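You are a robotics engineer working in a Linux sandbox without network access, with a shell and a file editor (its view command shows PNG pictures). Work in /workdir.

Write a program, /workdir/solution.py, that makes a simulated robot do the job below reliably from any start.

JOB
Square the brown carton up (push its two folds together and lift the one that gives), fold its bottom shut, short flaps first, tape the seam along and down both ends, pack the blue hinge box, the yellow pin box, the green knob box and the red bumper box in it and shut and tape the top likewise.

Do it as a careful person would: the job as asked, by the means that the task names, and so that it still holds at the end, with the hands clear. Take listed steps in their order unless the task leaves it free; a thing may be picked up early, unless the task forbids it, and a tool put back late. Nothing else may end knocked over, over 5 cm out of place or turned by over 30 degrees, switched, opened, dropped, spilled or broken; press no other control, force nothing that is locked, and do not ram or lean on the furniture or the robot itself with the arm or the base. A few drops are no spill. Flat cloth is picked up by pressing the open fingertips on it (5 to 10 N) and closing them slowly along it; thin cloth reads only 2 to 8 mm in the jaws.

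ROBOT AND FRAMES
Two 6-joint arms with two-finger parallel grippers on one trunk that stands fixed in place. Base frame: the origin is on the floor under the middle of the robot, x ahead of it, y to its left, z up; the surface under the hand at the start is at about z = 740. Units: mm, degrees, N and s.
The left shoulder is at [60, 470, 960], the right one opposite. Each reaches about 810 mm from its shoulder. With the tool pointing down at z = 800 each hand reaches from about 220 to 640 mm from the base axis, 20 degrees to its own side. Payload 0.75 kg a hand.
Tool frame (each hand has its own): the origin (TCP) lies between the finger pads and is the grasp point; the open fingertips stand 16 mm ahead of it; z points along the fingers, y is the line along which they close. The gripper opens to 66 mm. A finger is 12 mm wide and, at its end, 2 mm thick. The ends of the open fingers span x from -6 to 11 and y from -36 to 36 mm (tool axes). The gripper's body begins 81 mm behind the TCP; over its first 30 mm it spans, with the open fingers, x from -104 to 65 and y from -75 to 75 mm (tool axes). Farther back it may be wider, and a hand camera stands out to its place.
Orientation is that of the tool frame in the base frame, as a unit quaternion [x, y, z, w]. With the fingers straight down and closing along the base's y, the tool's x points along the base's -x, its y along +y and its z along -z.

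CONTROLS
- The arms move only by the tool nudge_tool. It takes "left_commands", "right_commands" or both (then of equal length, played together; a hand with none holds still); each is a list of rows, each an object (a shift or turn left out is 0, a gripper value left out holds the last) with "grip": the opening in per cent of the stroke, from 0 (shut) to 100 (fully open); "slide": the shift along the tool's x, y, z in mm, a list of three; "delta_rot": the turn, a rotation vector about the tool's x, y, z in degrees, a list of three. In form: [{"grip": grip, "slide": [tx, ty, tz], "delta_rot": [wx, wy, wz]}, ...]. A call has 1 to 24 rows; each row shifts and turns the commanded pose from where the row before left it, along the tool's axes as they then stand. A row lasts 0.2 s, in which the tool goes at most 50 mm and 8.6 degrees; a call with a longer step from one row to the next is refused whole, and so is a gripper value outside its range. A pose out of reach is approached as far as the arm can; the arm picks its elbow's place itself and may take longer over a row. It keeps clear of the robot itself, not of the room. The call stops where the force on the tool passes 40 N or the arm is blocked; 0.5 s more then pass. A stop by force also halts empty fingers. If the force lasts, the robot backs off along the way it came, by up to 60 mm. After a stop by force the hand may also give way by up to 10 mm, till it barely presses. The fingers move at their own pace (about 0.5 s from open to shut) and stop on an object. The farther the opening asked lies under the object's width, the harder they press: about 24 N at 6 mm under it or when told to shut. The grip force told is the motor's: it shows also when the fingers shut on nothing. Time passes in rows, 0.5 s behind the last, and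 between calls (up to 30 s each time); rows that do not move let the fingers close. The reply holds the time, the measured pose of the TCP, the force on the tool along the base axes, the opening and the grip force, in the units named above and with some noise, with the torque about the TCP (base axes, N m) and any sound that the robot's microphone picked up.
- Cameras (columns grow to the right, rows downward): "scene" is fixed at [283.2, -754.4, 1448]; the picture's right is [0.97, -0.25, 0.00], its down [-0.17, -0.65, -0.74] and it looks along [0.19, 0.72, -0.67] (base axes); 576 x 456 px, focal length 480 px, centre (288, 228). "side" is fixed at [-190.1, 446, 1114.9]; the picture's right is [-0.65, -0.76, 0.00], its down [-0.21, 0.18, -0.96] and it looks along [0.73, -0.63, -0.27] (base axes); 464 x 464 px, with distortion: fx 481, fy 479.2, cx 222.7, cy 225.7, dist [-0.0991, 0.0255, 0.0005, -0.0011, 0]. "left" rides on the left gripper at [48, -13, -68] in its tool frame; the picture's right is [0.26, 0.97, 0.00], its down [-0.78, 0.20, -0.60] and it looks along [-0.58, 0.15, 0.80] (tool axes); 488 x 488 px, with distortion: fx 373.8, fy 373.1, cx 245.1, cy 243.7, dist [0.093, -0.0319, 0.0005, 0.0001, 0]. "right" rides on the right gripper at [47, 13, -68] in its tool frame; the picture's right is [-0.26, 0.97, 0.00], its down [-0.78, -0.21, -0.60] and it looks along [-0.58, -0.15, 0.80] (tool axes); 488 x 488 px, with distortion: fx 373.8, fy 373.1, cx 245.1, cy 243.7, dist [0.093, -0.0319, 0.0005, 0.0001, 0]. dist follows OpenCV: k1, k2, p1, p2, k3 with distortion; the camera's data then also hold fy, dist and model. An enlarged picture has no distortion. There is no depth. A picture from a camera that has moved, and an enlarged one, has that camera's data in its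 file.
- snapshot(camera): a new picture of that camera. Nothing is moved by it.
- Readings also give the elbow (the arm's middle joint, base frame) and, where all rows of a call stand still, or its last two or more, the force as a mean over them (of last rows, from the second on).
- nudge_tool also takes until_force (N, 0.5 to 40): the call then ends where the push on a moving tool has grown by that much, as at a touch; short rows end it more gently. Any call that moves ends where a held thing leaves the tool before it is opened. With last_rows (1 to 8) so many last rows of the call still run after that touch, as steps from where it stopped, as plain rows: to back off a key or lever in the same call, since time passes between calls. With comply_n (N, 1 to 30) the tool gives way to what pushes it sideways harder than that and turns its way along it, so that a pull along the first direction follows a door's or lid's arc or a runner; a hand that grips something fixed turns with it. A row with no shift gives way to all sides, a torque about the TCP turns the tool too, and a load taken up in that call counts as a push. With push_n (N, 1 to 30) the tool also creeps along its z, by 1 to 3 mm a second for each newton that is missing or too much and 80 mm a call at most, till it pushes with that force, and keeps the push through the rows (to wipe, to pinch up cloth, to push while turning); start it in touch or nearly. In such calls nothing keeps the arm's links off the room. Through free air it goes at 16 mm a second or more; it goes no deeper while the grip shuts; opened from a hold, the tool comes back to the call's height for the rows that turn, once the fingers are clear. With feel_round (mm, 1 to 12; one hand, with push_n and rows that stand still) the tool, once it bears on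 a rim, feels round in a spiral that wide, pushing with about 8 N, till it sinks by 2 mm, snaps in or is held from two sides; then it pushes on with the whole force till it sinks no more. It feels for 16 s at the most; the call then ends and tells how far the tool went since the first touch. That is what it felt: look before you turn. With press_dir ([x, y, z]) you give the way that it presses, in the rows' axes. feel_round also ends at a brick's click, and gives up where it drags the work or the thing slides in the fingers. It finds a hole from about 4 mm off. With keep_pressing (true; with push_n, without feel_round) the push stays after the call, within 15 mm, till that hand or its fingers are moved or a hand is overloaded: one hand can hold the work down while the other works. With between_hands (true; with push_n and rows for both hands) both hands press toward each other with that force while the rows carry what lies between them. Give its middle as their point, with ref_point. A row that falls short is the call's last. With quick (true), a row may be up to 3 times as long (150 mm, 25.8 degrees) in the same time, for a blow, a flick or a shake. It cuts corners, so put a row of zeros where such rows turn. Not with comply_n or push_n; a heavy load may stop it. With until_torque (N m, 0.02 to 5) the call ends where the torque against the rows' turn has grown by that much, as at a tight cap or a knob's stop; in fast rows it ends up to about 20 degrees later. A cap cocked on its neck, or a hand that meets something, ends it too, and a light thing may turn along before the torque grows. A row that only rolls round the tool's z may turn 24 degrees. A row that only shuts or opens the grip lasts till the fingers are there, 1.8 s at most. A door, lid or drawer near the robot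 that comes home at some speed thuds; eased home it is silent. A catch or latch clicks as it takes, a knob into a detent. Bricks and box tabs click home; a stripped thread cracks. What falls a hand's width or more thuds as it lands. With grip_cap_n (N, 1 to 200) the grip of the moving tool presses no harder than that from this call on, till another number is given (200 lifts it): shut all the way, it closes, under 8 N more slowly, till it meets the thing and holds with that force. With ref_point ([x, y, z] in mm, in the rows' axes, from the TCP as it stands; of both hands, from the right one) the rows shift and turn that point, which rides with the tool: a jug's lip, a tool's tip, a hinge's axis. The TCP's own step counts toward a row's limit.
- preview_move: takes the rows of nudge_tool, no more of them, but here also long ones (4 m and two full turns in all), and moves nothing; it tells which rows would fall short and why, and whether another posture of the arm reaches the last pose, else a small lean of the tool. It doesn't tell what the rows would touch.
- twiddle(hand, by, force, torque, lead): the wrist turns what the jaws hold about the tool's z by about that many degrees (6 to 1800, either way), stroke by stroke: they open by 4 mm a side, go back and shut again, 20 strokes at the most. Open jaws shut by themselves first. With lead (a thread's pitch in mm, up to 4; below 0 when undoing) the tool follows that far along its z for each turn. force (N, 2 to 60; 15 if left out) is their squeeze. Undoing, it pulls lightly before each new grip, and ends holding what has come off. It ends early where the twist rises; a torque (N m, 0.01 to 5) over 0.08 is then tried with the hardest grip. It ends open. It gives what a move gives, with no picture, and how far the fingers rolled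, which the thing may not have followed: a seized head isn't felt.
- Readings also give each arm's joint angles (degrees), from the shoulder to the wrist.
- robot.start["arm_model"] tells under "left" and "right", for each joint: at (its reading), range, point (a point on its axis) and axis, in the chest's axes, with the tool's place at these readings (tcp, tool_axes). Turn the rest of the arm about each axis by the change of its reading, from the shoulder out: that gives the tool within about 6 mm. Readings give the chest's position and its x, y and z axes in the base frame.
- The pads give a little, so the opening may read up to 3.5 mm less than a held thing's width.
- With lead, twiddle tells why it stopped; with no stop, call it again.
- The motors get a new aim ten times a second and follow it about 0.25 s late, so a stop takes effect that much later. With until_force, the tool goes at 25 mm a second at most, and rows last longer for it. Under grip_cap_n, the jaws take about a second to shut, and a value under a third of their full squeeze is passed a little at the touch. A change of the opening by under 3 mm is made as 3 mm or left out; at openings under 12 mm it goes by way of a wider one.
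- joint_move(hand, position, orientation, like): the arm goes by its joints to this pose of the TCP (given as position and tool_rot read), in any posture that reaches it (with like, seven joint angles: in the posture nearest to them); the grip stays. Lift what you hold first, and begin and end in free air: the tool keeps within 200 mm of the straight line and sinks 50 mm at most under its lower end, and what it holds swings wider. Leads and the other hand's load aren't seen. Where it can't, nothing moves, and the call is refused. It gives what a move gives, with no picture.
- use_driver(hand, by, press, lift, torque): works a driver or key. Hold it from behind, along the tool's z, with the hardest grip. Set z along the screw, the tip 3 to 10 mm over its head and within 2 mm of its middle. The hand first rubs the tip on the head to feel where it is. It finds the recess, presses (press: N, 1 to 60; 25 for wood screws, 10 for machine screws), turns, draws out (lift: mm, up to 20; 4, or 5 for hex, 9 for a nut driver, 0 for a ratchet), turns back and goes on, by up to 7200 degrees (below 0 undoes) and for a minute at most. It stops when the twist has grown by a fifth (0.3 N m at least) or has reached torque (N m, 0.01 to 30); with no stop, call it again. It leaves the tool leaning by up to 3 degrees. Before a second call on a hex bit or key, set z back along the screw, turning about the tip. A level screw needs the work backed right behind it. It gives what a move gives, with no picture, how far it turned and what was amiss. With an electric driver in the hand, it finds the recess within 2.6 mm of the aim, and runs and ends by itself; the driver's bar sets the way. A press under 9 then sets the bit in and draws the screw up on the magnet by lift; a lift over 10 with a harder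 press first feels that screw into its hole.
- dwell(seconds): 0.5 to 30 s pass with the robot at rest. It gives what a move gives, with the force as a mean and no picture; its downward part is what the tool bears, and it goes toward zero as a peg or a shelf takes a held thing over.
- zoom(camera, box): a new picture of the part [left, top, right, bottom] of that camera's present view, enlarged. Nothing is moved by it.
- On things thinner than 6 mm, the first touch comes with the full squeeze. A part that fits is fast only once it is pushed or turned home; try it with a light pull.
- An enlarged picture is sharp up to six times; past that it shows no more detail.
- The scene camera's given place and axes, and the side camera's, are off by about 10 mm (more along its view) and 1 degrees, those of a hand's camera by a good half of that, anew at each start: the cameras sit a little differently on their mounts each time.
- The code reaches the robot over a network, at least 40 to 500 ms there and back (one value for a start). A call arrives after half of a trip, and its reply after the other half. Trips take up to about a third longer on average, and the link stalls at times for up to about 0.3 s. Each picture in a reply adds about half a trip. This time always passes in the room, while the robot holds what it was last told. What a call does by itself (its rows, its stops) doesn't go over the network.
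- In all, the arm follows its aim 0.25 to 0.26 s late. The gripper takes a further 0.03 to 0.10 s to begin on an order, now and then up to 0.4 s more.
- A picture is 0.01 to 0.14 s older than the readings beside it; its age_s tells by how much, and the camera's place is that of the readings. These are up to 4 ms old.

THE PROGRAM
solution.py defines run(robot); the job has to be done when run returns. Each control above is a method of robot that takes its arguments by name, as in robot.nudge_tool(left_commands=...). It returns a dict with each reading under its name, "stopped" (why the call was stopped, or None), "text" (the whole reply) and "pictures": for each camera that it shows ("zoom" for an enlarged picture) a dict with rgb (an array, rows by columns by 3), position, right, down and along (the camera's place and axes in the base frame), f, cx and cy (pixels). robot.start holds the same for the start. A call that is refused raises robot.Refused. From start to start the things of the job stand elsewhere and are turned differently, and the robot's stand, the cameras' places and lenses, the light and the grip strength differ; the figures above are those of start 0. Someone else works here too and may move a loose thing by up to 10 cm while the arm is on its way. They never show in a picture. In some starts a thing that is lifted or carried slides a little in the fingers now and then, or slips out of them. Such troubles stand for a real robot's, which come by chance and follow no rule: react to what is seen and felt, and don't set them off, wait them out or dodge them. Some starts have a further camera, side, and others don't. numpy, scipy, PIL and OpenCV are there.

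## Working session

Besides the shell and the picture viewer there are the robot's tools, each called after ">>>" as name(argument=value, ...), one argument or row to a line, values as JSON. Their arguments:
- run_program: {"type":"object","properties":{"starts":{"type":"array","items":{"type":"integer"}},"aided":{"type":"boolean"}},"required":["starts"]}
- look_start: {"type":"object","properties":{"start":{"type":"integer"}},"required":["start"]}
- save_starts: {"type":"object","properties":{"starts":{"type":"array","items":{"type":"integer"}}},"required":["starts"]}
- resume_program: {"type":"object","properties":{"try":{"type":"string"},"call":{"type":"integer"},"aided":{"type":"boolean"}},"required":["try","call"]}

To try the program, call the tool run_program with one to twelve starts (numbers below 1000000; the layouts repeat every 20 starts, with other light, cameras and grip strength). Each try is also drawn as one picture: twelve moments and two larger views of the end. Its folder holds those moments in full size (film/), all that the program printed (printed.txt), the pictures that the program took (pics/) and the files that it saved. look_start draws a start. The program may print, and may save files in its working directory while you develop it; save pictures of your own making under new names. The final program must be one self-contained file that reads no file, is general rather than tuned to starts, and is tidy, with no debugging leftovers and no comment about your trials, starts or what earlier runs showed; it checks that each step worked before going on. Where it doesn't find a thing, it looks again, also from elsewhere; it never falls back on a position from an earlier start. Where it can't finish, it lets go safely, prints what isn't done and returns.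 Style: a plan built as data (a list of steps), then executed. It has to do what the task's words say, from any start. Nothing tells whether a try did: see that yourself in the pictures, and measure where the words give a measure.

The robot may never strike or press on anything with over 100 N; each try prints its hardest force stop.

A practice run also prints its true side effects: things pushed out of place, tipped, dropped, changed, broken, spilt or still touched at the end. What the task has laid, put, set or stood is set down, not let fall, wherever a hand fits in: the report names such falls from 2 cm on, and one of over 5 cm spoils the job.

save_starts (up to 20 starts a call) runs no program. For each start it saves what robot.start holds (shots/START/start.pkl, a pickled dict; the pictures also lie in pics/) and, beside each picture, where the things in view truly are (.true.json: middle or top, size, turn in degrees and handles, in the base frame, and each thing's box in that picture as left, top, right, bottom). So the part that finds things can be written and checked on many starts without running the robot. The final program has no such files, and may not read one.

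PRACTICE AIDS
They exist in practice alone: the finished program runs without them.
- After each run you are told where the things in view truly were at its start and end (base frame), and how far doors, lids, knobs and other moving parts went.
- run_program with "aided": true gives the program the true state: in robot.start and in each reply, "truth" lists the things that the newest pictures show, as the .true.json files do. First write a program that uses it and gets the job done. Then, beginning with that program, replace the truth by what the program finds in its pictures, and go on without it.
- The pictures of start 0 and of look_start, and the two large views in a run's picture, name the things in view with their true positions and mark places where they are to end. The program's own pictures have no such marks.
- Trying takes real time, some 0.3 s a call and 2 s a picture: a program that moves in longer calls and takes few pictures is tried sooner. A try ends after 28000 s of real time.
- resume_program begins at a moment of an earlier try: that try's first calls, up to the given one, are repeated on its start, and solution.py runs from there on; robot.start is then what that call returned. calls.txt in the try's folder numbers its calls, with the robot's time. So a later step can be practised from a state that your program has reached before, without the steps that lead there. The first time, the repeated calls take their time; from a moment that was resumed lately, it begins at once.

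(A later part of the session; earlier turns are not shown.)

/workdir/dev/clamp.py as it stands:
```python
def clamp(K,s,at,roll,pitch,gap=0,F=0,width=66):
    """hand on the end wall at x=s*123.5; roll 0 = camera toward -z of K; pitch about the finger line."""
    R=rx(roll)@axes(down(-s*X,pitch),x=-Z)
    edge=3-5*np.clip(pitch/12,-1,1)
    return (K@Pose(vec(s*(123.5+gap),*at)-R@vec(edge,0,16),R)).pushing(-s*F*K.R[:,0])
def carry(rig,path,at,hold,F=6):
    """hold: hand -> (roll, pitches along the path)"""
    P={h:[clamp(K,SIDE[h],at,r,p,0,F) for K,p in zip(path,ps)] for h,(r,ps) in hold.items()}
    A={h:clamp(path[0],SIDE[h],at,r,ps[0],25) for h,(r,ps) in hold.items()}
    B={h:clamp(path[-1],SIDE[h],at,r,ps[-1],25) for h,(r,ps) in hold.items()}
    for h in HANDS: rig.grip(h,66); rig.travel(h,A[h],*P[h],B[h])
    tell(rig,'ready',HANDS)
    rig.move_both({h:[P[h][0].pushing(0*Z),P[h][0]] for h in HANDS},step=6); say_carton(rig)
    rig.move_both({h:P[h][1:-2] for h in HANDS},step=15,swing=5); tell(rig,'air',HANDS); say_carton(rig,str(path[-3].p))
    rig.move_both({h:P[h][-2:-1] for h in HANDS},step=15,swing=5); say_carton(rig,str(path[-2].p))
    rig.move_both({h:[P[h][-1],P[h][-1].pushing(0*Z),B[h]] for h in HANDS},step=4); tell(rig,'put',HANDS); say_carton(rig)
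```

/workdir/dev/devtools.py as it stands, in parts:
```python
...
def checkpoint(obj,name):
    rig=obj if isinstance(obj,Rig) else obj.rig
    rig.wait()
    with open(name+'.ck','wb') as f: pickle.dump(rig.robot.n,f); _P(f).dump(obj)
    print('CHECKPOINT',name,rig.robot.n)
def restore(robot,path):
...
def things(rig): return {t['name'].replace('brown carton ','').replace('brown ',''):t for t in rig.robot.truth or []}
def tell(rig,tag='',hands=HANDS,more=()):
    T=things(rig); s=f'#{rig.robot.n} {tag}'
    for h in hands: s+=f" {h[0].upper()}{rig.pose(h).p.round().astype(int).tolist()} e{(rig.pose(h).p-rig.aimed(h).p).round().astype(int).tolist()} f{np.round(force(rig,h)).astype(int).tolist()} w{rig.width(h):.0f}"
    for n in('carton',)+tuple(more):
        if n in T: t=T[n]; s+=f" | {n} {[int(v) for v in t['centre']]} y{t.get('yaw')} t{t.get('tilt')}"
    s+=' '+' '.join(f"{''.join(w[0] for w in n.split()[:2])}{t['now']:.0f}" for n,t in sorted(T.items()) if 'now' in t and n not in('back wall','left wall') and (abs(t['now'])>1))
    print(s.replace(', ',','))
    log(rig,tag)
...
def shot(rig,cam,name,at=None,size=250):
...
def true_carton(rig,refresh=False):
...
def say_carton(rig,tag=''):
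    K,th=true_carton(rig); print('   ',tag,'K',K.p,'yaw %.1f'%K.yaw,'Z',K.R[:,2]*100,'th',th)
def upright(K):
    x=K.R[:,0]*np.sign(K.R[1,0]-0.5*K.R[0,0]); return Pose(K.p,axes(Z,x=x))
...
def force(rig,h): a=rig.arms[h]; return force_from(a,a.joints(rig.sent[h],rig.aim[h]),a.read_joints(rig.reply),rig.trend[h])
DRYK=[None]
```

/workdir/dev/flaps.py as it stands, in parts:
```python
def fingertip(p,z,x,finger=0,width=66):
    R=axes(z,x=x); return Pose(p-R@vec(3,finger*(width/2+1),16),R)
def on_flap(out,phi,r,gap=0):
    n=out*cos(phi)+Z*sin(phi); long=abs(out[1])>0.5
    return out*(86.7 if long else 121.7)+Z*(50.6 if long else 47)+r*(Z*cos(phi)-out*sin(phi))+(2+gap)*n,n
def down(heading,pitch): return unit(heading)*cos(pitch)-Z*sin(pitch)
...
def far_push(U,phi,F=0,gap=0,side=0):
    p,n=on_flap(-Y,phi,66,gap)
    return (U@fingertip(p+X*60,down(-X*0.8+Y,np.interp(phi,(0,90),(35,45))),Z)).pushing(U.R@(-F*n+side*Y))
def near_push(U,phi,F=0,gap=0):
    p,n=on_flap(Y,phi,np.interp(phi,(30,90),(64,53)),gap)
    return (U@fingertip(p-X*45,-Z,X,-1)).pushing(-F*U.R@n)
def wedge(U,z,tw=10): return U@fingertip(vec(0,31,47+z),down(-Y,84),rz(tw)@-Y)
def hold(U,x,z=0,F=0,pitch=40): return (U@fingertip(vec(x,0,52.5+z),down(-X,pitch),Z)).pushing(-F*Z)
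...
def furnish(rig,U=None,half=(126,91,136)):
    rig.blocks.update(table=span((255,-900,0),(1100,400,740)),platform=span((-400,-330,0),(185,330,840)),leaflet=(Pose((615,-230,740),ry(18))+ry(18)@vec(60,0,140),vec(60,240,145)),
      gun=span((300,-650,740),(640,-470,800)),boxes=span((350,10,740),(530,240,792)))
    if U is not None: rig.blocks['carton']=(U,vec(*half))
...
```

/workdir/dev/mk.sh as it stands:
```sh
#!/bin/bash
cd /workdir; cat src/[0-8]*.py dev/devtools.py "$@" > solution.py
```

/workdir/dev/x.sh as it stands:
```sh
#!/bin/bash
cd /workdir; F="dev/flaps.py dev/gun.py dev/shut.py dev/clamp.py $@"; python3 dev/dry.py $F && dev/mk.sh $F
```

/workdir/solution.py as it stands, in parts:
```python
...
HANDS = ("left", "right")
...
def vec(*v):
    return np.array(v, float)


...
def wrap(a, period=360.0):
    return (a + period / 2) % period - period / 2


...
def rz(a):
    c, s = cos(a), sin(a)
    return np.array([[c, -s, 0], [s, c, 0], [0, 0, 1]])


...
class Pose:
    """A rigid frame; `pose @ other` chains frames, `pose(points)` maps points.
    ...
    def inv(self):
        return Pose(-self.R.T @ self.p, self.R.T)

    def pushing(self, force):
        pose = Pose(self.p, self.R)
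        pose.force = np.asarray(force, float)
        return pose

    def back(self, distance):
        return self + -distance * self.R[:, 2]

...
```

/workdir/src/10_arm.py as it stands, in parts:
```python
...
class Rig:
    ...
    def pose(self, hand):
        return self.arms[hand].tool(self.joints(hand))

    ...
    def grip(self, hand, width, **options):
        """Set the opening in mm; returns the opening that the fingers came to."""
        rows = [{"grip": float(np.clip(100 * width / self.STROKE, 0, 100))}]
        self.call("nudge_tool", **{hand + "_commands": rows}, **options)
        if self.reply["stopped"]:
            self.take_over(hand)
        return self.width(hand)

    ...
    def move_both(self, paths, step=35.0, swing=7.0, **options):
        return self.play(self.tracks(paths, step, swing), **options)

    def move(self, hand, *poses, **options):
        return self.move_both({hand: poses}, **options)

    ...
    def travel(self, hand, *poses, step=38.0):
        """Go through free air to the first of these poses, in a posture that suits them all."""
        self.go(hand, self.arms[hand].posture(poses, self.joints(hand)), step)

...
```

View /workdir/tmp/a.png

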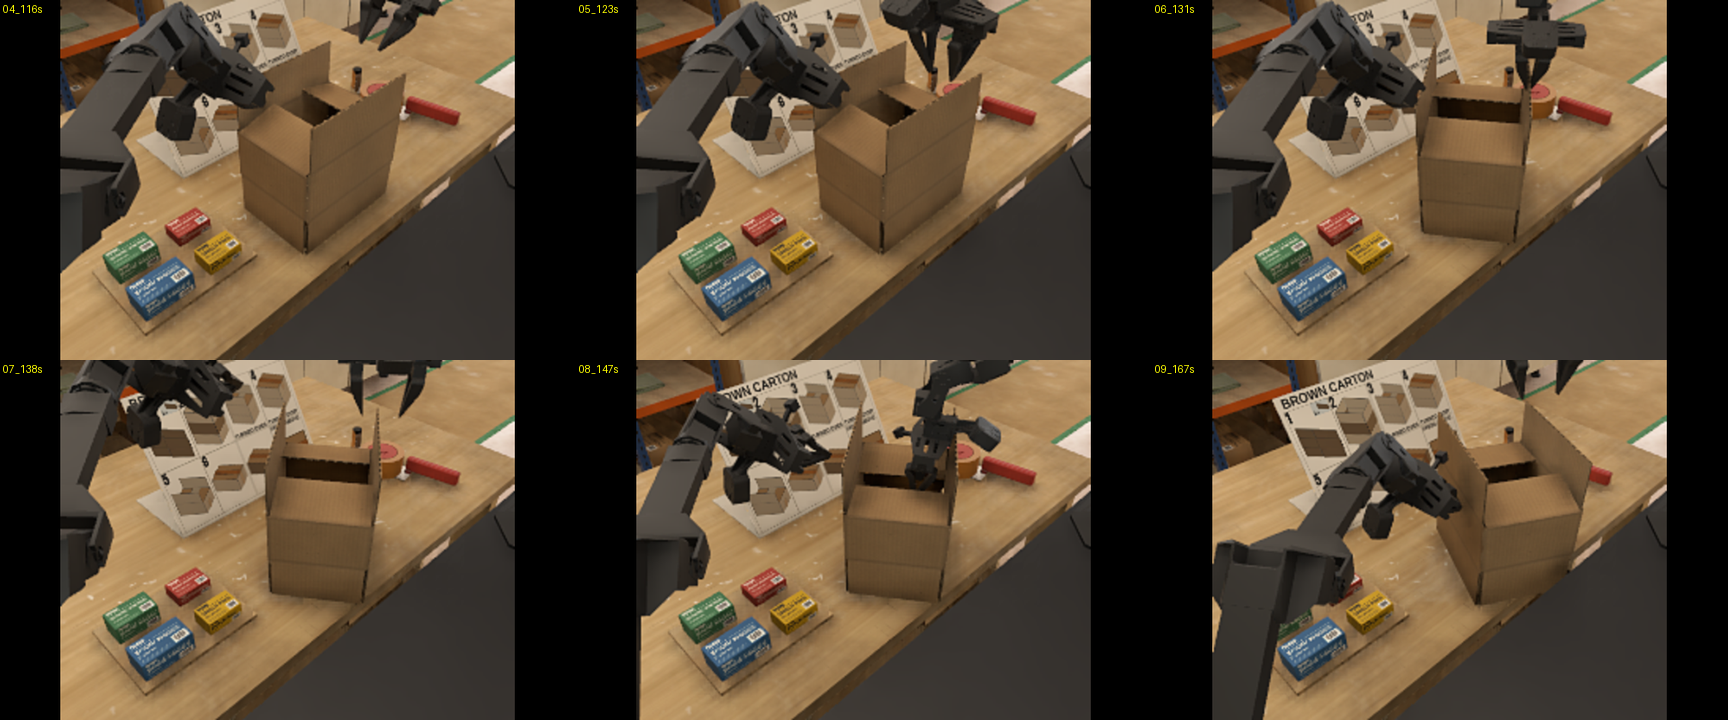

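```bash
cd /workdir && for r in 033 034 035 036 037; do echo == $r; cat runs/${r}_start17/printed.txt | cut -c1-170 | head -14; done; sed -n 5,40p dev/e23.py | cut -c1-220
```

```text
== 033
#47  L[386,-88,911] e[1,-1,4] F[0,-2,5] w0 R[388,-259,904] e[0,-1,-3] F[1,2,4] w0 | carton [298,-174,876] y-89.0 t90 ft2 lb126 rb133 rw88
#48  L[384,-32,1031] e[0,-1,-4] F[9,-11,2] w0 R[390,-315,1035] e[1,-1,1] F[1,1,-5] w0 | carton [298,-174,876] y-89.0 t90 ft2 lb74 rb78 rw88
     K [ 384.5 -174.8  876.3] yaw 91.2 Z [   0.    0. -100.] th 88.3
#53  L[263,-154,1012] e[-2,-1,2] F[-1,8,0] w0 R[424,-173,1070] e[-1,1,1] F[-11,-8,-6] w66 | carton [263,-190,874] y-83.0 t80 ft2 lb74 rb78 rw88
#55  L[262,-154,1013] e[-2,-2,2] F[-2,7,2] w0 R[424,-174,945] e[-1,0,2] F[1,0,4] w66 | carton [241,-188,876] y-89.0 t85 bb1 ft2 lb74 rb78 rw88
#56  L[263,-155,1013] e[-1,-2,3] F[-1,6,1] w0 R[425,-173,926] e[0,1,3] F[3,1,11] w66 | carton [235,-188,875] y-89.0 t90 bb4 fb-2 lb74 rb78 rw88
     K [ 322.1 -189.   875.7] yaw 90.8 Z [   0.7    0.  -100. ] th 88.5
#57  L[307,-164,1003] e[-29,-12,17] F[-14,12,10] w0 R[431,-179,924] e[6,-5,1] F[2,-2,7] w66 | carton [245,-197,872] y-90.0 t89 bb7 bt7 fb10 lb74 rb78 rw90
     K [ 332.  -196.2  874.3] yaw 90.0 Z [   2.2    0.  -100. ] th 90.3
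#59  L[323,-159,1000] e[-14,-7,14] F[-10,7,8] w0 R[424,-175,1070] e[-1,-1,1] F[-10,-8,-6] w66 | carton [257,-193,873] y-93.0 t89 bt9 fb10 ft-11 lb74 rb78 rw90
#60  L[334,-165,996] e[-16,-13,54] F[-10,13,34] w0 R[424,-174,1071] e[0,0,2] F[-8,-8,-5] w66 | carton [265,-195,872] y-93.0 t89 bt14 fb10 ft-17 lb74 rb78 rt1 rw90
     K [ 352.2 -199.   873.6] yaw 87.1 Z [   1.3   -0.1 -100. ] th 90.3
   #63 stopped: stopped in row 12 (right hand): the force on the tool passed its limit at 46 N (the readings are from after the stop); the commanded pose is now the measu
#63  L[324,-169,983] e[-26,-17,41] F[2,-6,4] w0 R[371,-251,962] e[0,0,0] F[-2,-1,0] w66 | carton [242,-193,872] y-103.0 t89 bb6 bt-2 fb11 ft-17 lb75 lt-1 rb80 rt1 rw90
== 034
#47  L[385,-88,910] e[0,-1,3] F[-1,0,4] w0 R[387,-259,905] e[-1,-1,-2] F[0,2,4] w0 | carton [298,-173,876] y-89.0 t90 bt-1 ft2 lb127 rb132 rw88
#48  L[383,-31,1031] e[-1,0,-4] F[8,-11,2] w0 R[388,-314,1035] e[-1,1,0] F[0,1,-5] w0 | carton [298,-173,876] y-89.0 t90 ft1 lb74 rb77 rw88
     K [ 385.  -174.   876.3] yaw 91.0 Z [   0.    0. -100.] th 88.3
#53  L[262,-152,1007] e[-3,-1,-4] F[3,-11,-1] w0 R[427,-173,1072] e[2,0,3] F[-6,-4,-3] w66 | carton [298,-173,876] y-89.0 t90 ft1 lb74 rb77 rw88
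#55  L[263,-152,1007] e[-2,0,-4] F[3,-10,-2] w0 R[427,-173,947] e[2,1,4] F[2,1,6] w64 | carton [298,-173,876] y-89.0 t90 ft1 lb77 rb82 rw88
#56  L[263,-151,1007] e[-2,0,-4] F[2,-9,-1] w0 R[427,-174,929] e[2,0,6] F[-1,-1,11] w61 | carton [299,-173,876] y-89.0 t90 lb89 rb94 rw88
     K [ 385.5 -173.5  876.3] yaw 91.2 Z [   0.    0. -100.] th 88.3
#57  L[321,-158,995] e[-16,-8,8] F[-8,7,6] w0 R[429,-174,929] e[4,0,6] F[0,0,10] w61 | carton [301,-173,876] y-89.0 t90 fb31 lb89 rb94 rw88
     K [ 387.5 -173.5  876.3] yaw 91.2 Z [   0.    0. -100.] th 88.3
#59  L[355,-141,982] e[18,10,-4] F[-5,8,2] w0 R[426,-173,1070] e[2,0,1] F[-12,-8,-6] w66 | carton [356,-160,876] y-101.0 t90 fb13 ft-2 lb80 rb79 rw90
#60  L[352,-145,921] e[1,6,-21] F[-4,8,0] w0 R[426,-173,1070] e[2,0,1] F[-10,-8,-6] w66 | carton [367,-162,876] y-101.0 t90 fb13 ft-1 lb79 rb79 rw90
     K [ 452.  -178.5  876.3] yaw 79.1 Z [  -0.    0. -100.] th 89.9
#64  L[334,-153,918] e[-17,-2,-24] F[-5,6,2] w0 R[466,-232,960] e[22,-13,20] F[14,-2,30] w66 | carton [348,-159,876] y-105.0 t90 bb13 bt-4 fb13 ft7 lb79 rb79 rw90
     K [ 431.6 -181.5  876.1] yaw 74.8 Z [   0.2   -0.  -100. ] th 89.9
== 035
#47  L[385,-87,908] e[-1,0,1] F[-6,7,3] w0 R[386,-259,904] e[-2,-1,-3] F[-1,2,4] w0 | carton [298,-173,876] y-89.0 t90 ft2 lb130 rb133 rw88
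#48  L[383,-31,1031] e[-1,-1,-3] F[8,-11,2] w0 R[388,-313,1034] e[-1,1,0] F[0,1,-5] w0 | carton [298,-173,876] y-89.0 t90 ft2 lb76 rb78 rw88
     K [ 384.8 -174.   876.3] yaw 91.0 Z [   0.    0. -100.] th 88.3
#53  L[263,-151,1005] e[-2,0,-6] F[2,-8,-1] w0 R[425,-173,1072] e[0,0,3] F[-11,-8,-7] w66 | carton [298,-173,876] y-89.0 t90 ft2 lb76 rb78 rw88
#55  L[263,-151,1006] e[-2,0,-5] F[2,-8,-2] w0 R[426,-173,947] e[1,0,3] F[1,0,5] w65 | carton [298,-173,876] y-89.0 t90 ft2 lb77 rb82 rw88
#56  L[263,-151,1006] e[-2,0,-5] F[1,-7,0] w0 R[427,-174,928] e[2,0,5] F[5,4,15] w62 | carton [299,-173,876] y-89.0 t90 lb90 rb95 rw88
     K [ 385.8 -173.8  876.3] yaw 91.0 Z [   0.    0. -100.] th 88.2
CHECKPOINT w 57
#58 1 L[293,-152,1011] e[-6,-1,2] F[-6,12,0] w0 | carton [299,-173,876] y-89.0 t90 fb4 lb90 rb95 rw88
#59 3 L[303,-156,1007] e[-13,-5,4] F[-8,10,1] w0 | carton [300,-173,876] y-89.0 t90 fb11 lb90 rb95 rw88
#60 5 L[313,-158,1000] e[-17,-7,7] F[-10,10,4] w0 | carton [301,-173,876] y-89.0 t90 bb1 bt1 fb21 lb90 rb95 rw88
#61 7 L[326,-158,988] e[-15,-8,8] F[-9,6,6] w0 | carton [301,-172,876] y-89.0 t90 bb1 bt2 fb39 lb90 rb95 rw88
#62 9 L[339,-158,974] e[-10,-7,9] F[-6,5,6] w0 | carton [301,-172,876] y-89.0 t90 bb1 bt2 fb60 lb90 rb95 rw88
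#63 11 L[345,-156,956] e[-6,-5,6] F[-4,6,6] w0 | carton [301,-172,876] y-89.0 t90 bb1 bt1 fb81 lb90 rb95 rw88
== 036
#59  L[364,-150,947] e[5,1,5] F[1,-2,14] w0 R[429,-174,928] e[4,0,5] F[3,1,11] w62 | carton [301,-172,876] y-89.0 t90 bb1 bt1 fb90 lb90 rb95 rw88
     K [ 387.8 -173.5  876.3] yaw 90.9 Z [   0.    0. -100.] th 88.1
#60  L[364,-150,947] e[5,1,6] F[1,0,15] w0 R[425,-172,1072] e[-1,1,3] F[-11,-8,-5] w66 | carton [298,-173,876] y-89.0 t90 fb90 ft2 lb90 rb90 rw88
#63  L[360,-150,943] e[1,0,1] F[-1,0,13] w0 R[405,-215,992] e[2,0,4] F[13,2,5] w66 | carton [276,-173,874] y-89.0 t89 bb11 bt-4 fb90 ft14 lb90 rb90 rw88
#64  L[357,-150,933] e[-3,1,-9] F[0,-2,9] w0 R[398,-217,961] e[13,-2,21] F[2,-4,37] w66 | carton [252,-162,876] y-95.0 t90 bb-1 bt-2 fb90 ft6 lb90 rb90 rw89
     K [ 338.7 -172.   876.2] yaw 84.7 Z [   0.2    0.1 -100. ] th 88.6
#71  L[361,-65,936] e[13,4,-2] F[11,-10,16] w65 R[395,-217,954] e[10,-2,14] F[3,-2,30] w66 | carton [227,-158,873] y-95.0 t90 bb-17 bt-18 fb66 lb89 rb87 rw88
#72  L[361,-63,933] e[13,6,-5] F[3,0,14] w63 R[385,-271,1062] e[-2,1,0] F[1,0,-4] w66 | carton [226,-155,872] y-95.0 t90 bb-13 bt-18 fb68 ft1 lb97 lt2 rb88 rw88
     K [ 311.7 -166.5  872.6] yaw 84.7 Z [   0.4    0.  -100. ] th 87.7
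CHECKPOINT a 73
== 037
#59  L[362,-121,947] e[3,0,5] f[-1,1,-11] w0 R[429,-174,928] e[4,0,5] f[-5,-2,-3] w62 | carton [301,-172,876] y-89.0 t90 bb1 bt1 fb90 ft2 lb90 rb95 rw88
     K [ 388.  -173.2  876.3] yaw 90.9 Z [   0.    0. -100.] th 88.1
#60  L[362,-121,947] e[3,0,5] f[-1,0,-12] w0 R[425,-173,1071] e[-1,0,3] f[3,2,-4] w66 | carton [298,-172,876] y-89.0 t90 fb90 ft4 lb90 rb90 rw88
#64  L[363,-121,947] e[3,0,5] f[-1,0,-11] w0 R[316,-187,914] e[2,1,2] f[0,-2,-9] w66 | carton [307,-172,876] y-89.0 t90 bt5 fb90 ft-2 lb90 rb90 rw88
     K [ 393.5 -173.5  876.3] yaw 90.8 Z [   0.    0. -100.] th 88.1
#69  L[449,-6,1014] e[-2,1,-2] f[0,0,-1] w66 R[316,-187,914] e[3,1,2] f[1,-2,-7] w66 | carton [307,-172,876] y-89.0 t90 bt6 fb90 ft-2 lb90 rb90 rw88
[55.   0.3 52.6]
#70  L[412,-100,983] e[6,3,-6] f[-10,4,-4] w66 R[316,-187,914] e[3,1,2] f[2,-6,-4] w66 | carton [307,-172,876] y-89.0 t90 bb37 bt1 fb90 ft-2 lb90 rb90 rw88
#71  L[380,-109,942] e[-4,-5,5] f[-1,3,-15] w66 R[317,-186,914] e[4,2,2] f[-8,-11,0] w66 | carton [308,-172,876] y-89.0 t90 bb90 bt2 fb90 ft-2 lb90 rb90 rw88
     K [ 394.8 -172.5  876.3] yaw 91.3 Z [   0.    0. -100.] th 88.3
#73  L[380,-109,942] e[-3,-4,5] f[-1,3,-14] w66 R[272,-187,956] e[1,2,2] f[-9,-9,9] w66 | carton [307,-172,876] y-89.0 t90 bb90 bt1 fb90 ft-2 lb90 rb90 rw88
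     K [ 393.8 -172.5  876.3] yaw 91.3 Z [   0.    0. -100.] th 88.3
CHECKPOINT a 74
    return out*(86.7 if long else 121.7)+Z*(50.6 if long else 47)+r*(Z*cos(phi)-out*sin(phi))+(2+gap)*n,n
def down(heading,pitch): return unit(heading)*cos(pitch)-Z*sin(pitch)
def short_push(U,s,phi,F=0,gap=0):
    p,n=on_flap(s*X,phi,np.interp(phi,(0,90),(65,55)),gap)
    return (U@fingertip(p,down(-s*X,np.interp(phi,(0,135),(40,64))),Z)).pushing(-F*U.R@n)
def near_push(U,phi,F=0,gap=0):
    p,n=on_flap(Y,phi,66,gap)
    return (U@fingertip(p+X*45,down(-X-0.6*Y,np.interp(phi,(0,90),(35,42))),-Z)).pushing(-F*U.R@n)
def wedge(U,z): return U@fingertip(vec(0,-35,47+z),down(Y,83),Y)
def far_push(U,phi,F=0,gap=0):
    p,n=on_flap(-Y,phi,np.interp(phi,(0,90),(66,53)),gap)
    return (U@fingertip(p-X*30,down(X,55),Z,1)).pushing(-F*U.R@n)
def hold(U,x,z=0,F=0,pitch=45): return (U@fingertip(vec(x,0,52.5+z),down(-X,pitch),Z)).pushing(-F*Z)
NORMAL=vec(0,0,90,0,60,0)
def vee(U,gap=0,F=(0,0,0)):
    line=unit(vec(0,-1,1)); z=unit(vec(0.75,-0.55,-0.55)); z=unit(z-line*(z@line))
    R=axes(z,y=line); mid=vec(0,88.5-23.5,52.4-23.5)+gap*unit(vec(0,1,1))
    return (U@Pose(mid-R@vec(3,0,16),R)).pushing(U.R@vec(*F))
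def far_push(U,phi,F=0,gap=0):
    p,n=on_flap(-Y,phi,np.interp(phi,(30,90),(64,53)),gap)
    return (U@fingertip(p+X*55,down(-X,np.interp(phi,(0,90),(27,40))),Z,-1)).pushing(-F*U.R@n)
def run(robot):
    rig=restore(robot,'035_start17/w')
    U=upright(true_carton(rig)[0])
    N=[near_push(U,f,7*min(1,f/12)) for f in np.linspace(0,90,13)]
    rig.move('left',*N,near_push(U,90,10),step=6); tell(rig); say_carton(rig)
    rig.move('right',wedge(U,20),wedge(U,130),step=15); tell(rig)
    U=upright(true_carton(rig)[0])
    furnish(rig,U-Z*42,(126,91,95)); rig.blocks['flap']=(U+U.R@vec(0,-87,90),vec(120,3,46))
    rig.travel('right',vee(U,45),vee(U)); rig.move('right',vee(U,5),vee(U),vee(U,0,(0,-2,-11)),step=8); tell(rig); say_carton(rig)
    rig.move('left',rig.aimed('left')+Z*30+Y*20); rig.grip('left',66)
    F=[far_push(U,0,0,12)+Y*95+Z*20,far_push(U,0,0,12)]+[far_push(U,f,7*min(1,f/12)) for f in np.linspace(0,90,13)]+[far_push(U,90,14)]
    V=[vee(U,0,(0,-2-0.8*max(0,f.force@U.R[:,1]),-11)) for f in F]
    rig.travel('left',*F); tell(rig); print(U.inv()(F[-1](vec(3,0,16))))
    rig.move_both({'left':F[1:7],'right':V[1:7]},step=7); tell(rig)
    rig.move_both({'left':F[7:],'right':V[7:]},step=7); tell(rig); say_carton(rig)
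```

```bash
cd /workdir && cat > dev/e35.py <<'E'
def run(robot):
    rig=restore(robot,'052_start17/y'); DRYK[0]=Pose((385,-185,876),rz(130))
    U=upright(true_carton(rig)[0]); furnish(rig,U); rig.grip('right',64); rig.grip('left',0)
    N=[far_push(U,0,0,25)]+[far_push(U,f,7*min(1,f/12)) for f in np.linspace(0,90,19)]
    W=lambda z:wedge(U,z,-5)
    rig.travel('left',*N); rig.travel('right',W(130),W(-19))
    rig.move('right',W(35)); rig.move('right',W(5),W(-17).pushing(-5*Z),step=5); tell(rig,'wedge',HANDS); checkpoint(rig,'w')
    for i in range(1,9):
        rig.move('left',N[i],step=6); tell(rig,str(5*i-5),('left',))
        K=upright(true_carton(rig)[0]); print('      tip',K.inv()(rig.pose('left')((3,0,16))),'f',(K.R.T@force(rig,'left')).round(),'K',U.inv()(K.p),'%.1f'%(K.yaw-U.yaw),true_carton(rig)[1],things(rig).get('back bottom flap',{}).get('now'))
        if i==3: shot(rig,'side','s1',U(vec(60,-80,80)),130); shot(rig,'left','s2')
E
dev/x.sh dev/e35.py 2>&1 | tail -1 | cut -c1-130
```

```text
      tip [ 60.  -50.5 105.8] f [ 0.  6. -4.] K [0. 0. 0.] 0.0 90 0.0
```

>>> resume_program(
  try="052_start17",
  call=58,
  aided=true,
)

```text
start 17: the program ran to its end; ended at 158 s after 18 calls; force stops 0; side effects: spares carton back bottom is still touched; spares carton right bottom is still touched; spares carton left bottom is still touched; spares carton front bottom is still touched; picture: runs/053_start17/film.png
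truly, at the start (base frame, mm): brown carton middle [440.0, -150.0, 742.0], turned -90.0 degrees; blue hinge box middle [395.0, 180.0, 769.0], turned -90.0 degrees; brown carton inside top [395.0, -150.0, 828.0], turned -90.0 degrees; yellow pin box middle [395.0, 65.0, 764.0], turned -90.0 degrees; green knob box middle [485.0, 180.0, 769.0], turned -90.0 degrees; red bumper box middle [485.0, 65.0, 761.0], turned -90.0 degrees; spares board middle [440.0, 125.0, 744.0], turned -90.0 degrees; brown carton left bottom flap middle [350.0, -115.0, 749.0], turned to 0.0 degrees (shut 90.0, open 0.0); brown carton front bottom flap middle [346.0, -150.0, 742.0], turned to 0.0 degrees (shut 90.0, open 0.0); brown carton left wall middle [440.0, -115.0, 749.0], turned to 2.0 degrees (shut 90.0, open 0.0); brown carton back bottom flap middle [346.0, -320.0, 752.0], turned to 0.0 degrees (shut 90.0, open 0.0); brown carton back wall middle [440.0, -320.0, 752.0], turned to 178.0 degrees (shut 90.0, open 0.0); brown carton right bottom flap middle [350.0, -355.0, 745.0], turned to -0.0 degrees (shut 90.0, open 0.0); brown carton left top flap middle [530.0, -115.0, 749.0], turned to 0.0 degrees (shut 90.0, open 0.0); brown carton front top flap middle [534.0, -150.0, 742.0], turned to 0.0 degrees (shut 90.0, open 0.0); brown carton right wall middle [440.0, -355.0, 745.0], turned to 2.0 degrees (shut 90.0, open 0.0)
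truly, at the end (base frame, mm): brown carton middle [307.0, -274.0, 876.0], turned -34.0 degrees; blue hinge box middle [395.0, 180.0, 769.0], turned -90.0 degrees; brown carton inside top [355.0, -202.0, 922.0], turned -34.0 degrees; yellow pin box middle [395.0, 65.0, 764.0], turned -90.0 degrees; green knob box middle [485.0, 180.0, 769.0], turned -90.0 degrees; red bumper box middle [485.0, 65.0, 761.0], turned -90.0 degrees; brown carton back bottom flap middle [404.0, -138.0, 971.0], turned to 7.3 degrees (shut 90.0, open 0.0); brown carton right bottom flap middle [426.0, -247.0, 910.0], turned to 109.4 degrees (shut 90.0, open 0.0); brown carton left bottom flap middle [291.0, -161.0, 926.0], turned to 87.2 degrees (shut 90.0, open 0.0); brown carton front bottom flap middle [308.0, -272.0, 970.0], turned to 3.1 degrees (shut 90.0, open 0.0); brown carton back wall middle [408.0, -132.0, 878.0], turned to 92.0 degrees (shut 90.0, open 0.0); brown carton right wall middle [459.0, -271.0, 877.0], turned to 88.0 degrees (shut 90.0, open 0.0); brown carton left wall middle [256.0, -135.0, 877.0], turned to 88.0 degrees (shut 90.0, open 0.0); brown carton front top flap middle [308.0, -271.0, 783.0], turned to 2.4 degrees (shut 90.0, open 0.0); brown carton back top flap middle [408.0, -132.0, 784.0], turned to 0.6 degrees (shut 90.0, open 0.0); brown carton right top flap middle [459.0, -270.0, 787.0], turned to 0.0 degrees (shut 90.0, open 0.0)
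truly, parts that move: brown carton left bottom flap turns from 90 (shut) to 0 (open) degrees: 0 at the start, 0 to 87.5 on the way, 87.2 at the end; brown carton front bottom flap turns from 90 (shut) to 0 (open) degrees: 0 at the start, -0.1 to 3.1 on the way, 3.1 at the end; brown carton left wall turns from 90 (shut) to 0 (open) degrees: 2 at the start, 2 to 88.2 on the way, 88 at the end; brown carton back bottom flap turns from 90 (shut) to 0 (open) degrees: 0 at the start, 0 to 7.3 on the way, 7.3 at the end; brown carton back wall turns from 90 (shut) to 0 (open) degrees: 178 at the start, 91.8 to 178 on the way, 92 at the end; brown carton right bottom flap turns from 90 (shut) to 0 (open) degrees: -0 at the start, -0 to 109.4 on the way, 109.4 at the end; brown carton left top flap turns from 90 (shut) to 0 (open) degrees: 0 at the start, 0 to 0 on the way, 0 at the end; brown carton front top flap turns from 90 (shut) to 0 (open) degrees: 0 at the start, 0 to 2.4 on the way, 2.4 at the end
#65 wedge L e[1,1,5] f[2,-3,0] w0.0 R e[1,-3,-3] f[-3,-1,1] w63.7 | [316,-240,876] y-51.0 t90 lb87 rb106
CHECKPOINT w 66
#67 0 L e[1,1,-3] f[-1,1,0] w0.0 | [316,-240,876] y-51.0 t90 lb87 rb107
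      tip [ 58.2 -91.9 114. ] f [2. 0. 0.] K [2.  2.2 0. ] -0.2 87.8 0.4
#68 5 L e[-11,-7,0] f[-2,2,1] w0.0 | [311,-251,876] y-44.0 t90 lb87 rb108
      tip [ 44.9 -88.2 116.3] f [ 3. -0.  1.] K [ 7.1 12.9  0.1] 6.6 87.7 3.5
#69 10 L e[-25,-15,3] f[-1,-1,0] w0.0 | [309,-269,876] y-35.0 t90 lb87 rb109
      tip [ 32.  -89.  118.8] f [ 0.  1. -0.] K [ 9.1 28.   0. ] 16.4 87.7 3.2
#72 15 L e[-23,-14,5] f[-3,0,0] w0.0 | [309,-271,876] y-34.0 t90 lb87 rb109
      tip [ 30.9 -87.2 119.5] f [2. 1. 0.] K [ 8.8 29.6  0.3] 17.2 87.7 4.6
#73 20 L e[-20,-12,8] f[-1,-4,-2] w0.0 | [309,-271,876] y-34.0 t90 bb6 lb87 rb109
      tip [ 31.3 -85.1 121.1] f [-2.  4. -2.] K [ 8.6 29.7  0.3] 17.2 87.7 6.0
#74 25 L e[-17,-10,5] f[-2,-3,-1] w0.0 | [308,-272,876] y-34.0 t90 bb7 lb88 rb109
      tip [ 30.6 -84.  115.9] f [-0.  4. -1.] K [ 8.7 30.4  0.6] 17.2 87.8 7.1
#75 30 L e[-13,-8,0] f[-1,-5,-4] w0.0 | [307,-273,876] y-34.0 t89 bb7 lb87 rb109
      tip [ 29.6 -84.5 107.8] f [-1.  5. -4.] K [ 8.7 31.8  0.9] 17.2 88.0 7.3
#76 35 L e[-9,-6,-2] f[-3,-3,-3] w0.0 | [307,-274,876] y-34.0 t89 bb7 lb87 rb109
      tip [ 28.2 -85.2 102.9] f [ 0.  4. -3.] K [ 8.5 32.9  0.8] 17.4 88.0 7.3
```

```bash
cd /workdir
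cat > dev/shut2.py <<'E'
def wedge(U,z,y=22,tilt=0): return U@fingertip(vec(0,y,z),down(-Y,90-tilt),Y)
def far_push(U,phi,F=0,gap=0,side=0):
    p,n=on_flap(-Y,phi,66,gap)
    return (U@fingertip(p+X*70,down(-X*0.9+Y,np.interp(phi,(0,90),(33,42))),Z)).pushing(U.R@(-F*n+side*Y))
def say(rig,tag,U,hands=HANDS):
    tell(rig,tag,hands); K=upright(true_carton(rig)[0])
    if 'dry' not in globals(): print('      ',*[f"{h[0]} {K.inv()(rig.pose(h)((3,0,16))).round()} f{(K.R.T@force(rig,h)).round()}" for h in hands],'K',U.inv()(K.p),'%.1f'%wrap(K.yaw-U.yaw),true_carton(rig)[1])
def shut(rig,entry=56):
    U=upright(true_carton(rig)[0]); furnish(rig,U); rig.grip('right',36); rig.grip('left',0)
    N=[far_push(U,0,0,25)]+[far_push(U,f,6*min(1,f/15)) for f in np.linspace(0,90,13)]
    rig.travel('left',*N); rig.travel('right',wedge(U,175,8),wedge(U,20))
    rig.move('right',wedge(U,90,18,-7)); rig.move('right',wedge(U,entry,20,-7),step=10); rig.grip('right',66); say(rig,'in',U)
    rig.move('right',wedge(U,40,20,-5).pushing(-5*Z),wedge(U,27,22,2).pushing(-8*Z),step=5); say(rig,'wedge',U); checkpoint(rig,'w')
    rig.move('left',*N[1:5],step=6); say(rig,'far22',U)
    rig.move('left',*N[5:11],step=6); say(rig,'far67',U)
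    rig.move('left',far_push(U,75,10),step=6)
    rig.grip('right',40); rig.move('right',wedge(U,45,20,-4),wedge(U,175,20,-4),step=15); say(rig,'out',U)
    rig.move('left',far_push(U,90,14),step=6); say(rig,'flat',U); checkpoint(rig,'f')
    V=upright(true_carton(rig)[0])
    furnish(rig,V-Z*42,(126,91,95)); rig.blocks['flap']=(V+V.R@vec(0,87,90),vec(120,3,46))
    A=np.linspace(0,90,13); F=[near_push(V,0,0,20)+Z*60,near_push(V,0,0,20)]+[near_push(V,f,6*min(1,f/15)) for f in A]+[near_push(V,90,14)]
    B=[far_push(U,90,20,0,-0.7*min(0,f.force@V.R[:,1])) for f in F]
    rig.grip('right',66); rig.travel('right',*F); rig.move('left',B[0],step=5)
    rig.move_both({'right':F[1:7],'left':B[1:7]},step=7); say(rig,'near30',V)
    rig.move_both({'right':F[7:],'left':B[7:]},step=7); say(rig,'near',V)
    del rig.blocks['flap']
    rig.move('left',far_push(U,90),far_push(U,90,0,30).back(30),step=8); rig.grip('left',66)
    U=upright(true_carton(rig)[0])
    rig.travel('left',hold(U,90,35),hold(U,85)); rig.move('left',hold(U,85,8),hold(U,85),hold(U,85,0,16),step=6)
    rig.move('right',near_push(V,90),near_push(V,90,0,50),step=10); say(rig,'held',V); say_carton(rig)
E
sed -i 's#dev/clamp.py \$@#dev/clamp.py dev/shut2.py $@#' dev/x.sh
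cat > dev/e35.py <<'E'
def run(robot):
    rig=restore(robot,'052_start17/y'); DRYK[0]=Pose((385,-185,876),rz(130)); shut(rig); checkpoint(rig,'a')
E
dev/x.sh dev/e35.py 2>&1 | cut -c1-130
```

```text
in l[-42, 37, 63, 123, -56, 80] m30 c99 s49 r[41, 19, 87, 0, 82, 1] m31 c72 s82
wedge r[41, 14, 99, 0, 65, 1] m47 c68 s65
far22 l[-47, 37, 64, 127, -52, 74] m33 c52 s52
far67 l[-52, 39, 63, 133, -48, 69] m31 c28 s48
out l[-53, 40, 63, 133, -48, 69] m30 c28 s48 r[41, 14, 70, 0, 100, 1] m27 c26 s70
flat l[-53, 41, 63, 135, -47, 68] m29 c74 s47
near30 l[-53, 41, 63, 135, -47, 68] m29 c99 s47 r[35, 11, 88, 0, 81, 85] m28 c-11 s80
near l[-53, 41, 63, 135, -47, 68] m29 c76 s47 r[35, 17, 89, 0, 74, 85] m46 c6 s74
held l[-71, 33, 80, 40, 25, 129] m29 c40 s1 r[35, 15, 82, 0, 82, 85] m44 c83 s74
```

>>> resume_program(
  try="052_start17",
  call=58,
  aided=true,
)

```text
start 17: the program crashed; ended at 183 s after 24 calls; force stops 0; side effects: spares carton is still touched; spares carton back bottom is still touched; spares carton right bottom is still touched; spares carton front bottom is still touched; picture: runs/054_start17/film.png
truly, at the start (base frame, mm): brown carton middle [440.0, -150.0, 742.0], turned -90.0 degrees; blue hinge box middle [395.0, 180.0, 769.0], turned -90.0 degrees; brown carton inside top [395.0, -150.0, 828.0], turned -90.0 degrees; yellow pin box middle [395.0, 65.0, 764.0], turned -90.0 degrees; green knob box middle [485.0, 180.0, 769.0], turned -90.0 degrees; red bumper box middle [485.0, 65.0, 761.0], turned -90.0 degrees; spares board middle [440.0, 125.0, 744.0], turned -90.0 degrees; brown carton left bottom flap middle [350.0, -115.0, 749.0], turned to 0.0 degrees (shut 90.0, open 0.0); brown carton front bottom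 flap middle [346.0, -150.0, 742.0], turned to 0.0 degrees (shut 90.0, open 0.0); brown carton left wall middle [440.0, -115.0, 749.0], turned to 2.0 degrees (shut 90.0, open 0.0); brown carton back bottom flap middle [346.0, -320.0, 752.0], turned to 0.0 degrees (shut 90.0, open 0.0); brown carton back wall middle [440.0, -320.0, 752.0], turned to 178.0 degrees (shut 90.0, open 0.0); brown carton right bottom flap middle [350.0, -355.0, 745.0], turned to -0.0 degrees (shut 90.0, open 0.0); brown carton left top flap middle [530.0, -115.0, 749.0], turned to 0.0 degrees (shut 90.0, open 0.0); brown carton front top flap middle [534.0, -150.0, 742.0], turned to 0.0 degrees (shut 90.0, open 0.0); brown carton right wall middle [440.0, -355.0, 745.0], turned to 2.0 degrees (shut 90.0, open 0.0)
truly, at the end (base frame, mm): brown carton middle [348.0, -293.0, 876.0], turned 8.0 degrees; blue hinge box middle [395.0, 180.0, 769.0], turned -90.0 degrees; brown carton inside top [336.0, -207.0, 921.0], turned 8.0 degrees; yellow pin box middle [395.0, 65.0, 764.0], turned -90.0 degrees; green knob box middle [485.0, 180.0, 769.0], turned -90.0 degrees; red bumper box middle [485.0, 65.0, 761.0], turned -90.0 degrees; brown carton back bottom flap middle [326.0, -122.0, 970.0], turned to 2.5 degrees (shut 90.0, open 0.0); brown carton right bottom flap middle [415.0, -194.0, 920.0], turned to 93.9 degrees (shut 90.0, open 0.0); brown carton front bottom flap middle [348.0, -290.0, 970.0], turned to 3.9 degrees (shut 90.0, open 0.0); brown carton right wall middle [458.0, -189.0, 876.0], turned to 88.9 degrees (shut 90.0, open 0.0); brown carton back wall middle [326.0, -121.0, 876.0], turned to 91.1 degrees (shut 90.0, open 0.0); brown carton left bottom flap middle [258.0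, -219.0, 935.0], turned to 74.3 degrees (shut 90.0, open 0.0); brown carton front top flap middle [348.0, -292.0, 783.0], turned to 0.7 degrees (shut 90.0, open 0.0); brown carton right top flap middle [458.0, -189.0, 787.0], turned to 0.0 degrees (shut 90.0, open 0.0); brown carton back top flap middle [326.0, -121.0, 783.0], turned to 1.1 degrees (shut 90.0, open 0.0); brown carton left wall middle [217.0, -225.0, 876.0], turned to 88.9 degrees (shut 90.0, open 0.0)
truly, parts that move: brown carton left bottom flap turns from 90 (shut) to 0 (open) degrees: 0 at the start, 0 to 100.4 on the way, 74.3 at the end; brown carton front bottom flap turns from 90 (shut) to 0 (open) degrees: 0 at the start, -0.1 to 4 on the way, 3.9 at the end; brown carton left wall turns from 90 (shut) to 0 (open) degrees: 2 at the start, 2 to 89.5 on the way, 88.9 at the end; brown carton back bottom flap turns from 90 (shut) to 0 (open) degrees: 0 at the start, 0 to 16.7 on the way, 2.5 at the end; brown carton back wall turns from 90 (shut) to 0 (open) degrees: 178 at the start, 90.5 to 178 on the way, 91.1 at the end; brown carton right bottom flap turns from 90 (shut) to 0 (open) degrees: -0 at the start, -0 to 107.2 on the way, 93.9 at the end; brown carton left top flap turns from 90 (shut) to 0 (open) degrees: 0 at the start, 0 to 0 on the way, 0 at the end; brown carton front top flap turns from 90 (shut) to 0 (open) degrees: 0 at the start, -0.3 to 2.6 on the way, 0.7 at the end
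,-250,876] y-50.0 t90 lb95 rb100
       l [  75. -121.  116.] f[-3.  0. -0.] r [ 2. 18. 23.] f[ 1. -5. -9.] K [-5.   5.6 -0. ] 0.9 87.9
CHECKPOINT w 68
#69 far22 L e[3,0,-1] f[-7,0,-2] w0.0 R e[-2,-6,-7] f[4,4,-6] w60.2 | [317,-254,880] y-49.0 t90 bb13 lb99 rb105
       l [ 72. -77. 108.] f[ 4.  5. -2.] r [ 3. 18. 16.] f[ 1. -6. -6.] K [-5.9  9.4  4.3] 1.6 88.0
#70 far67 L e[35,19,0] f[-7,-5,-7] w0.0 R e[-4,-8,-8] f[6,7,-6] w60.7 | [317,-258,880] y-48.0 t89 bb17 lb100 rb107
       l [ 62. -82.  73.] f[ 1.  9. -7.] r [ 2. 19. 14.] f[ 1. -9. -6.] K [-4.6 12.1  5.6] 3.5 88.9
#73 out L e[-15,-4,-21] f[-1,3,2] w0.0 R e[1,-2,-1] f[-1,0,2] w39.9 | [328,-311,876] y-22.0 t90 lb74 rb78
       l [ 54. -95.  48.] f[ 3. -3.  2.] r [ -0. -30. 174.] f[1. 0. 2.] K [-16.7  47.    0. ] 29.6 88.0
#74 flat L e[-8,5,-31] f[0,2,0] w0.0 R e[1,-2,-1] f[-1,0,1] w39.9 | [328,-311,876] y-22.0 t90 lb74 rb78
       l [  52. -104.   21.] f[ 0. -2.  0.] r [ -0. -31. 174.] f[1. 0. 1.] K [-16.7  47.    0. ] 29.6 88.0
CHECKPOINT f 75
#79 near30 L e[-20,6,-51] f[-1,1,0] w0.0 R e[0,3,-2] f[2,4,-2] w66.0 | [337,-296,876] y-2.0 t90 lb74 rb78
       l [  5. -95.   0.] f[ 1. -1.  0.] r [-56.  55. 105.] f[-1. -4. -2.] K [ 27.1 -12.9   0. ] 19.6 88.3
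#80 near L e[-9,13,-54] f[1,-1,2] w0.0 R e[4,-9,-6] f[-3,2,-7] w66.0 | [348,-292,876] y9.0 t90 lb74 rb94
       l [-29. -95.  -3.] f[-1.  1.  2.] r [-62.  61.  47.] f[ 3. -2. -7.] K [ 33.1 -15.2  -0. ] 30.0 88.6
Traceback (most recent call last):
  File "solution.py", line 947, in run
    rig=restore(robot,'052_start17/y'); DRYK[0]=Pose((385,-185,876),rz(130)); shut(rig); checkpoint(rig,'a')
                                                                              ~~~~^^^^^
  File "solution.py", line 944, in shut
    rig.travel('left',hold(U,90,35),hold(U,85)); rig.move('left',hold(U,85,8),hold(U,85),hold(U,85,0,16),step=6)
    ~~~~~~~~~~^^^^^^^^^^^^^^^^^^^^^^^^^^^^^^^^^
  File "solution.py", line 479, in travel
    self.go(hand, self.arms[hand].posture(poses, self.joints(hand)), step)
                  ~~~~~~~~~~~~~~~~~~~~~~~^^^^^^^^^^^^^^^^^^^^^^^^^^
  File "solution.py", line 250, in posture
    raise Failed(f"the {self.name} hand cannot reach {poses[0].p.round()}")
<run_path>.Failed: the left hand cannot reach [ 234. -222.  972.]
```

```bash
cd /workdir && head -5 runs/054_start17/printed.txt | cut -c1-200
```

```text
#66 in L e[-1,2,0] f[1,-2,0] w0.0 R e[0,-1,0] f[0,1,0] w62.4 | [322,-245,876] y-51.0 t90 lb73 rb78
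       l [  77. -115.  116.] f[-2.  0. -0.] r [ 4. 20. 56.] f[ 1. -0. -0.] K [-4.9  0.4 -0. ] 0.1 87.7
#67 wedge L e[0,2,0] f[1,-2,0] w0.0 R e[1,-3,-4] f[3,4,-9] w57.6 | [319,-250,876] y-50.0 t90 lb95 rb100
       l [  75. -121.  116.] f[-3.  0. -0.] r [ 2. 18. 23.] f[ 1. -5. -9.] K [-5.   5.6 -0. ] 0.9 87.9
CHECKPOINT w 68
```

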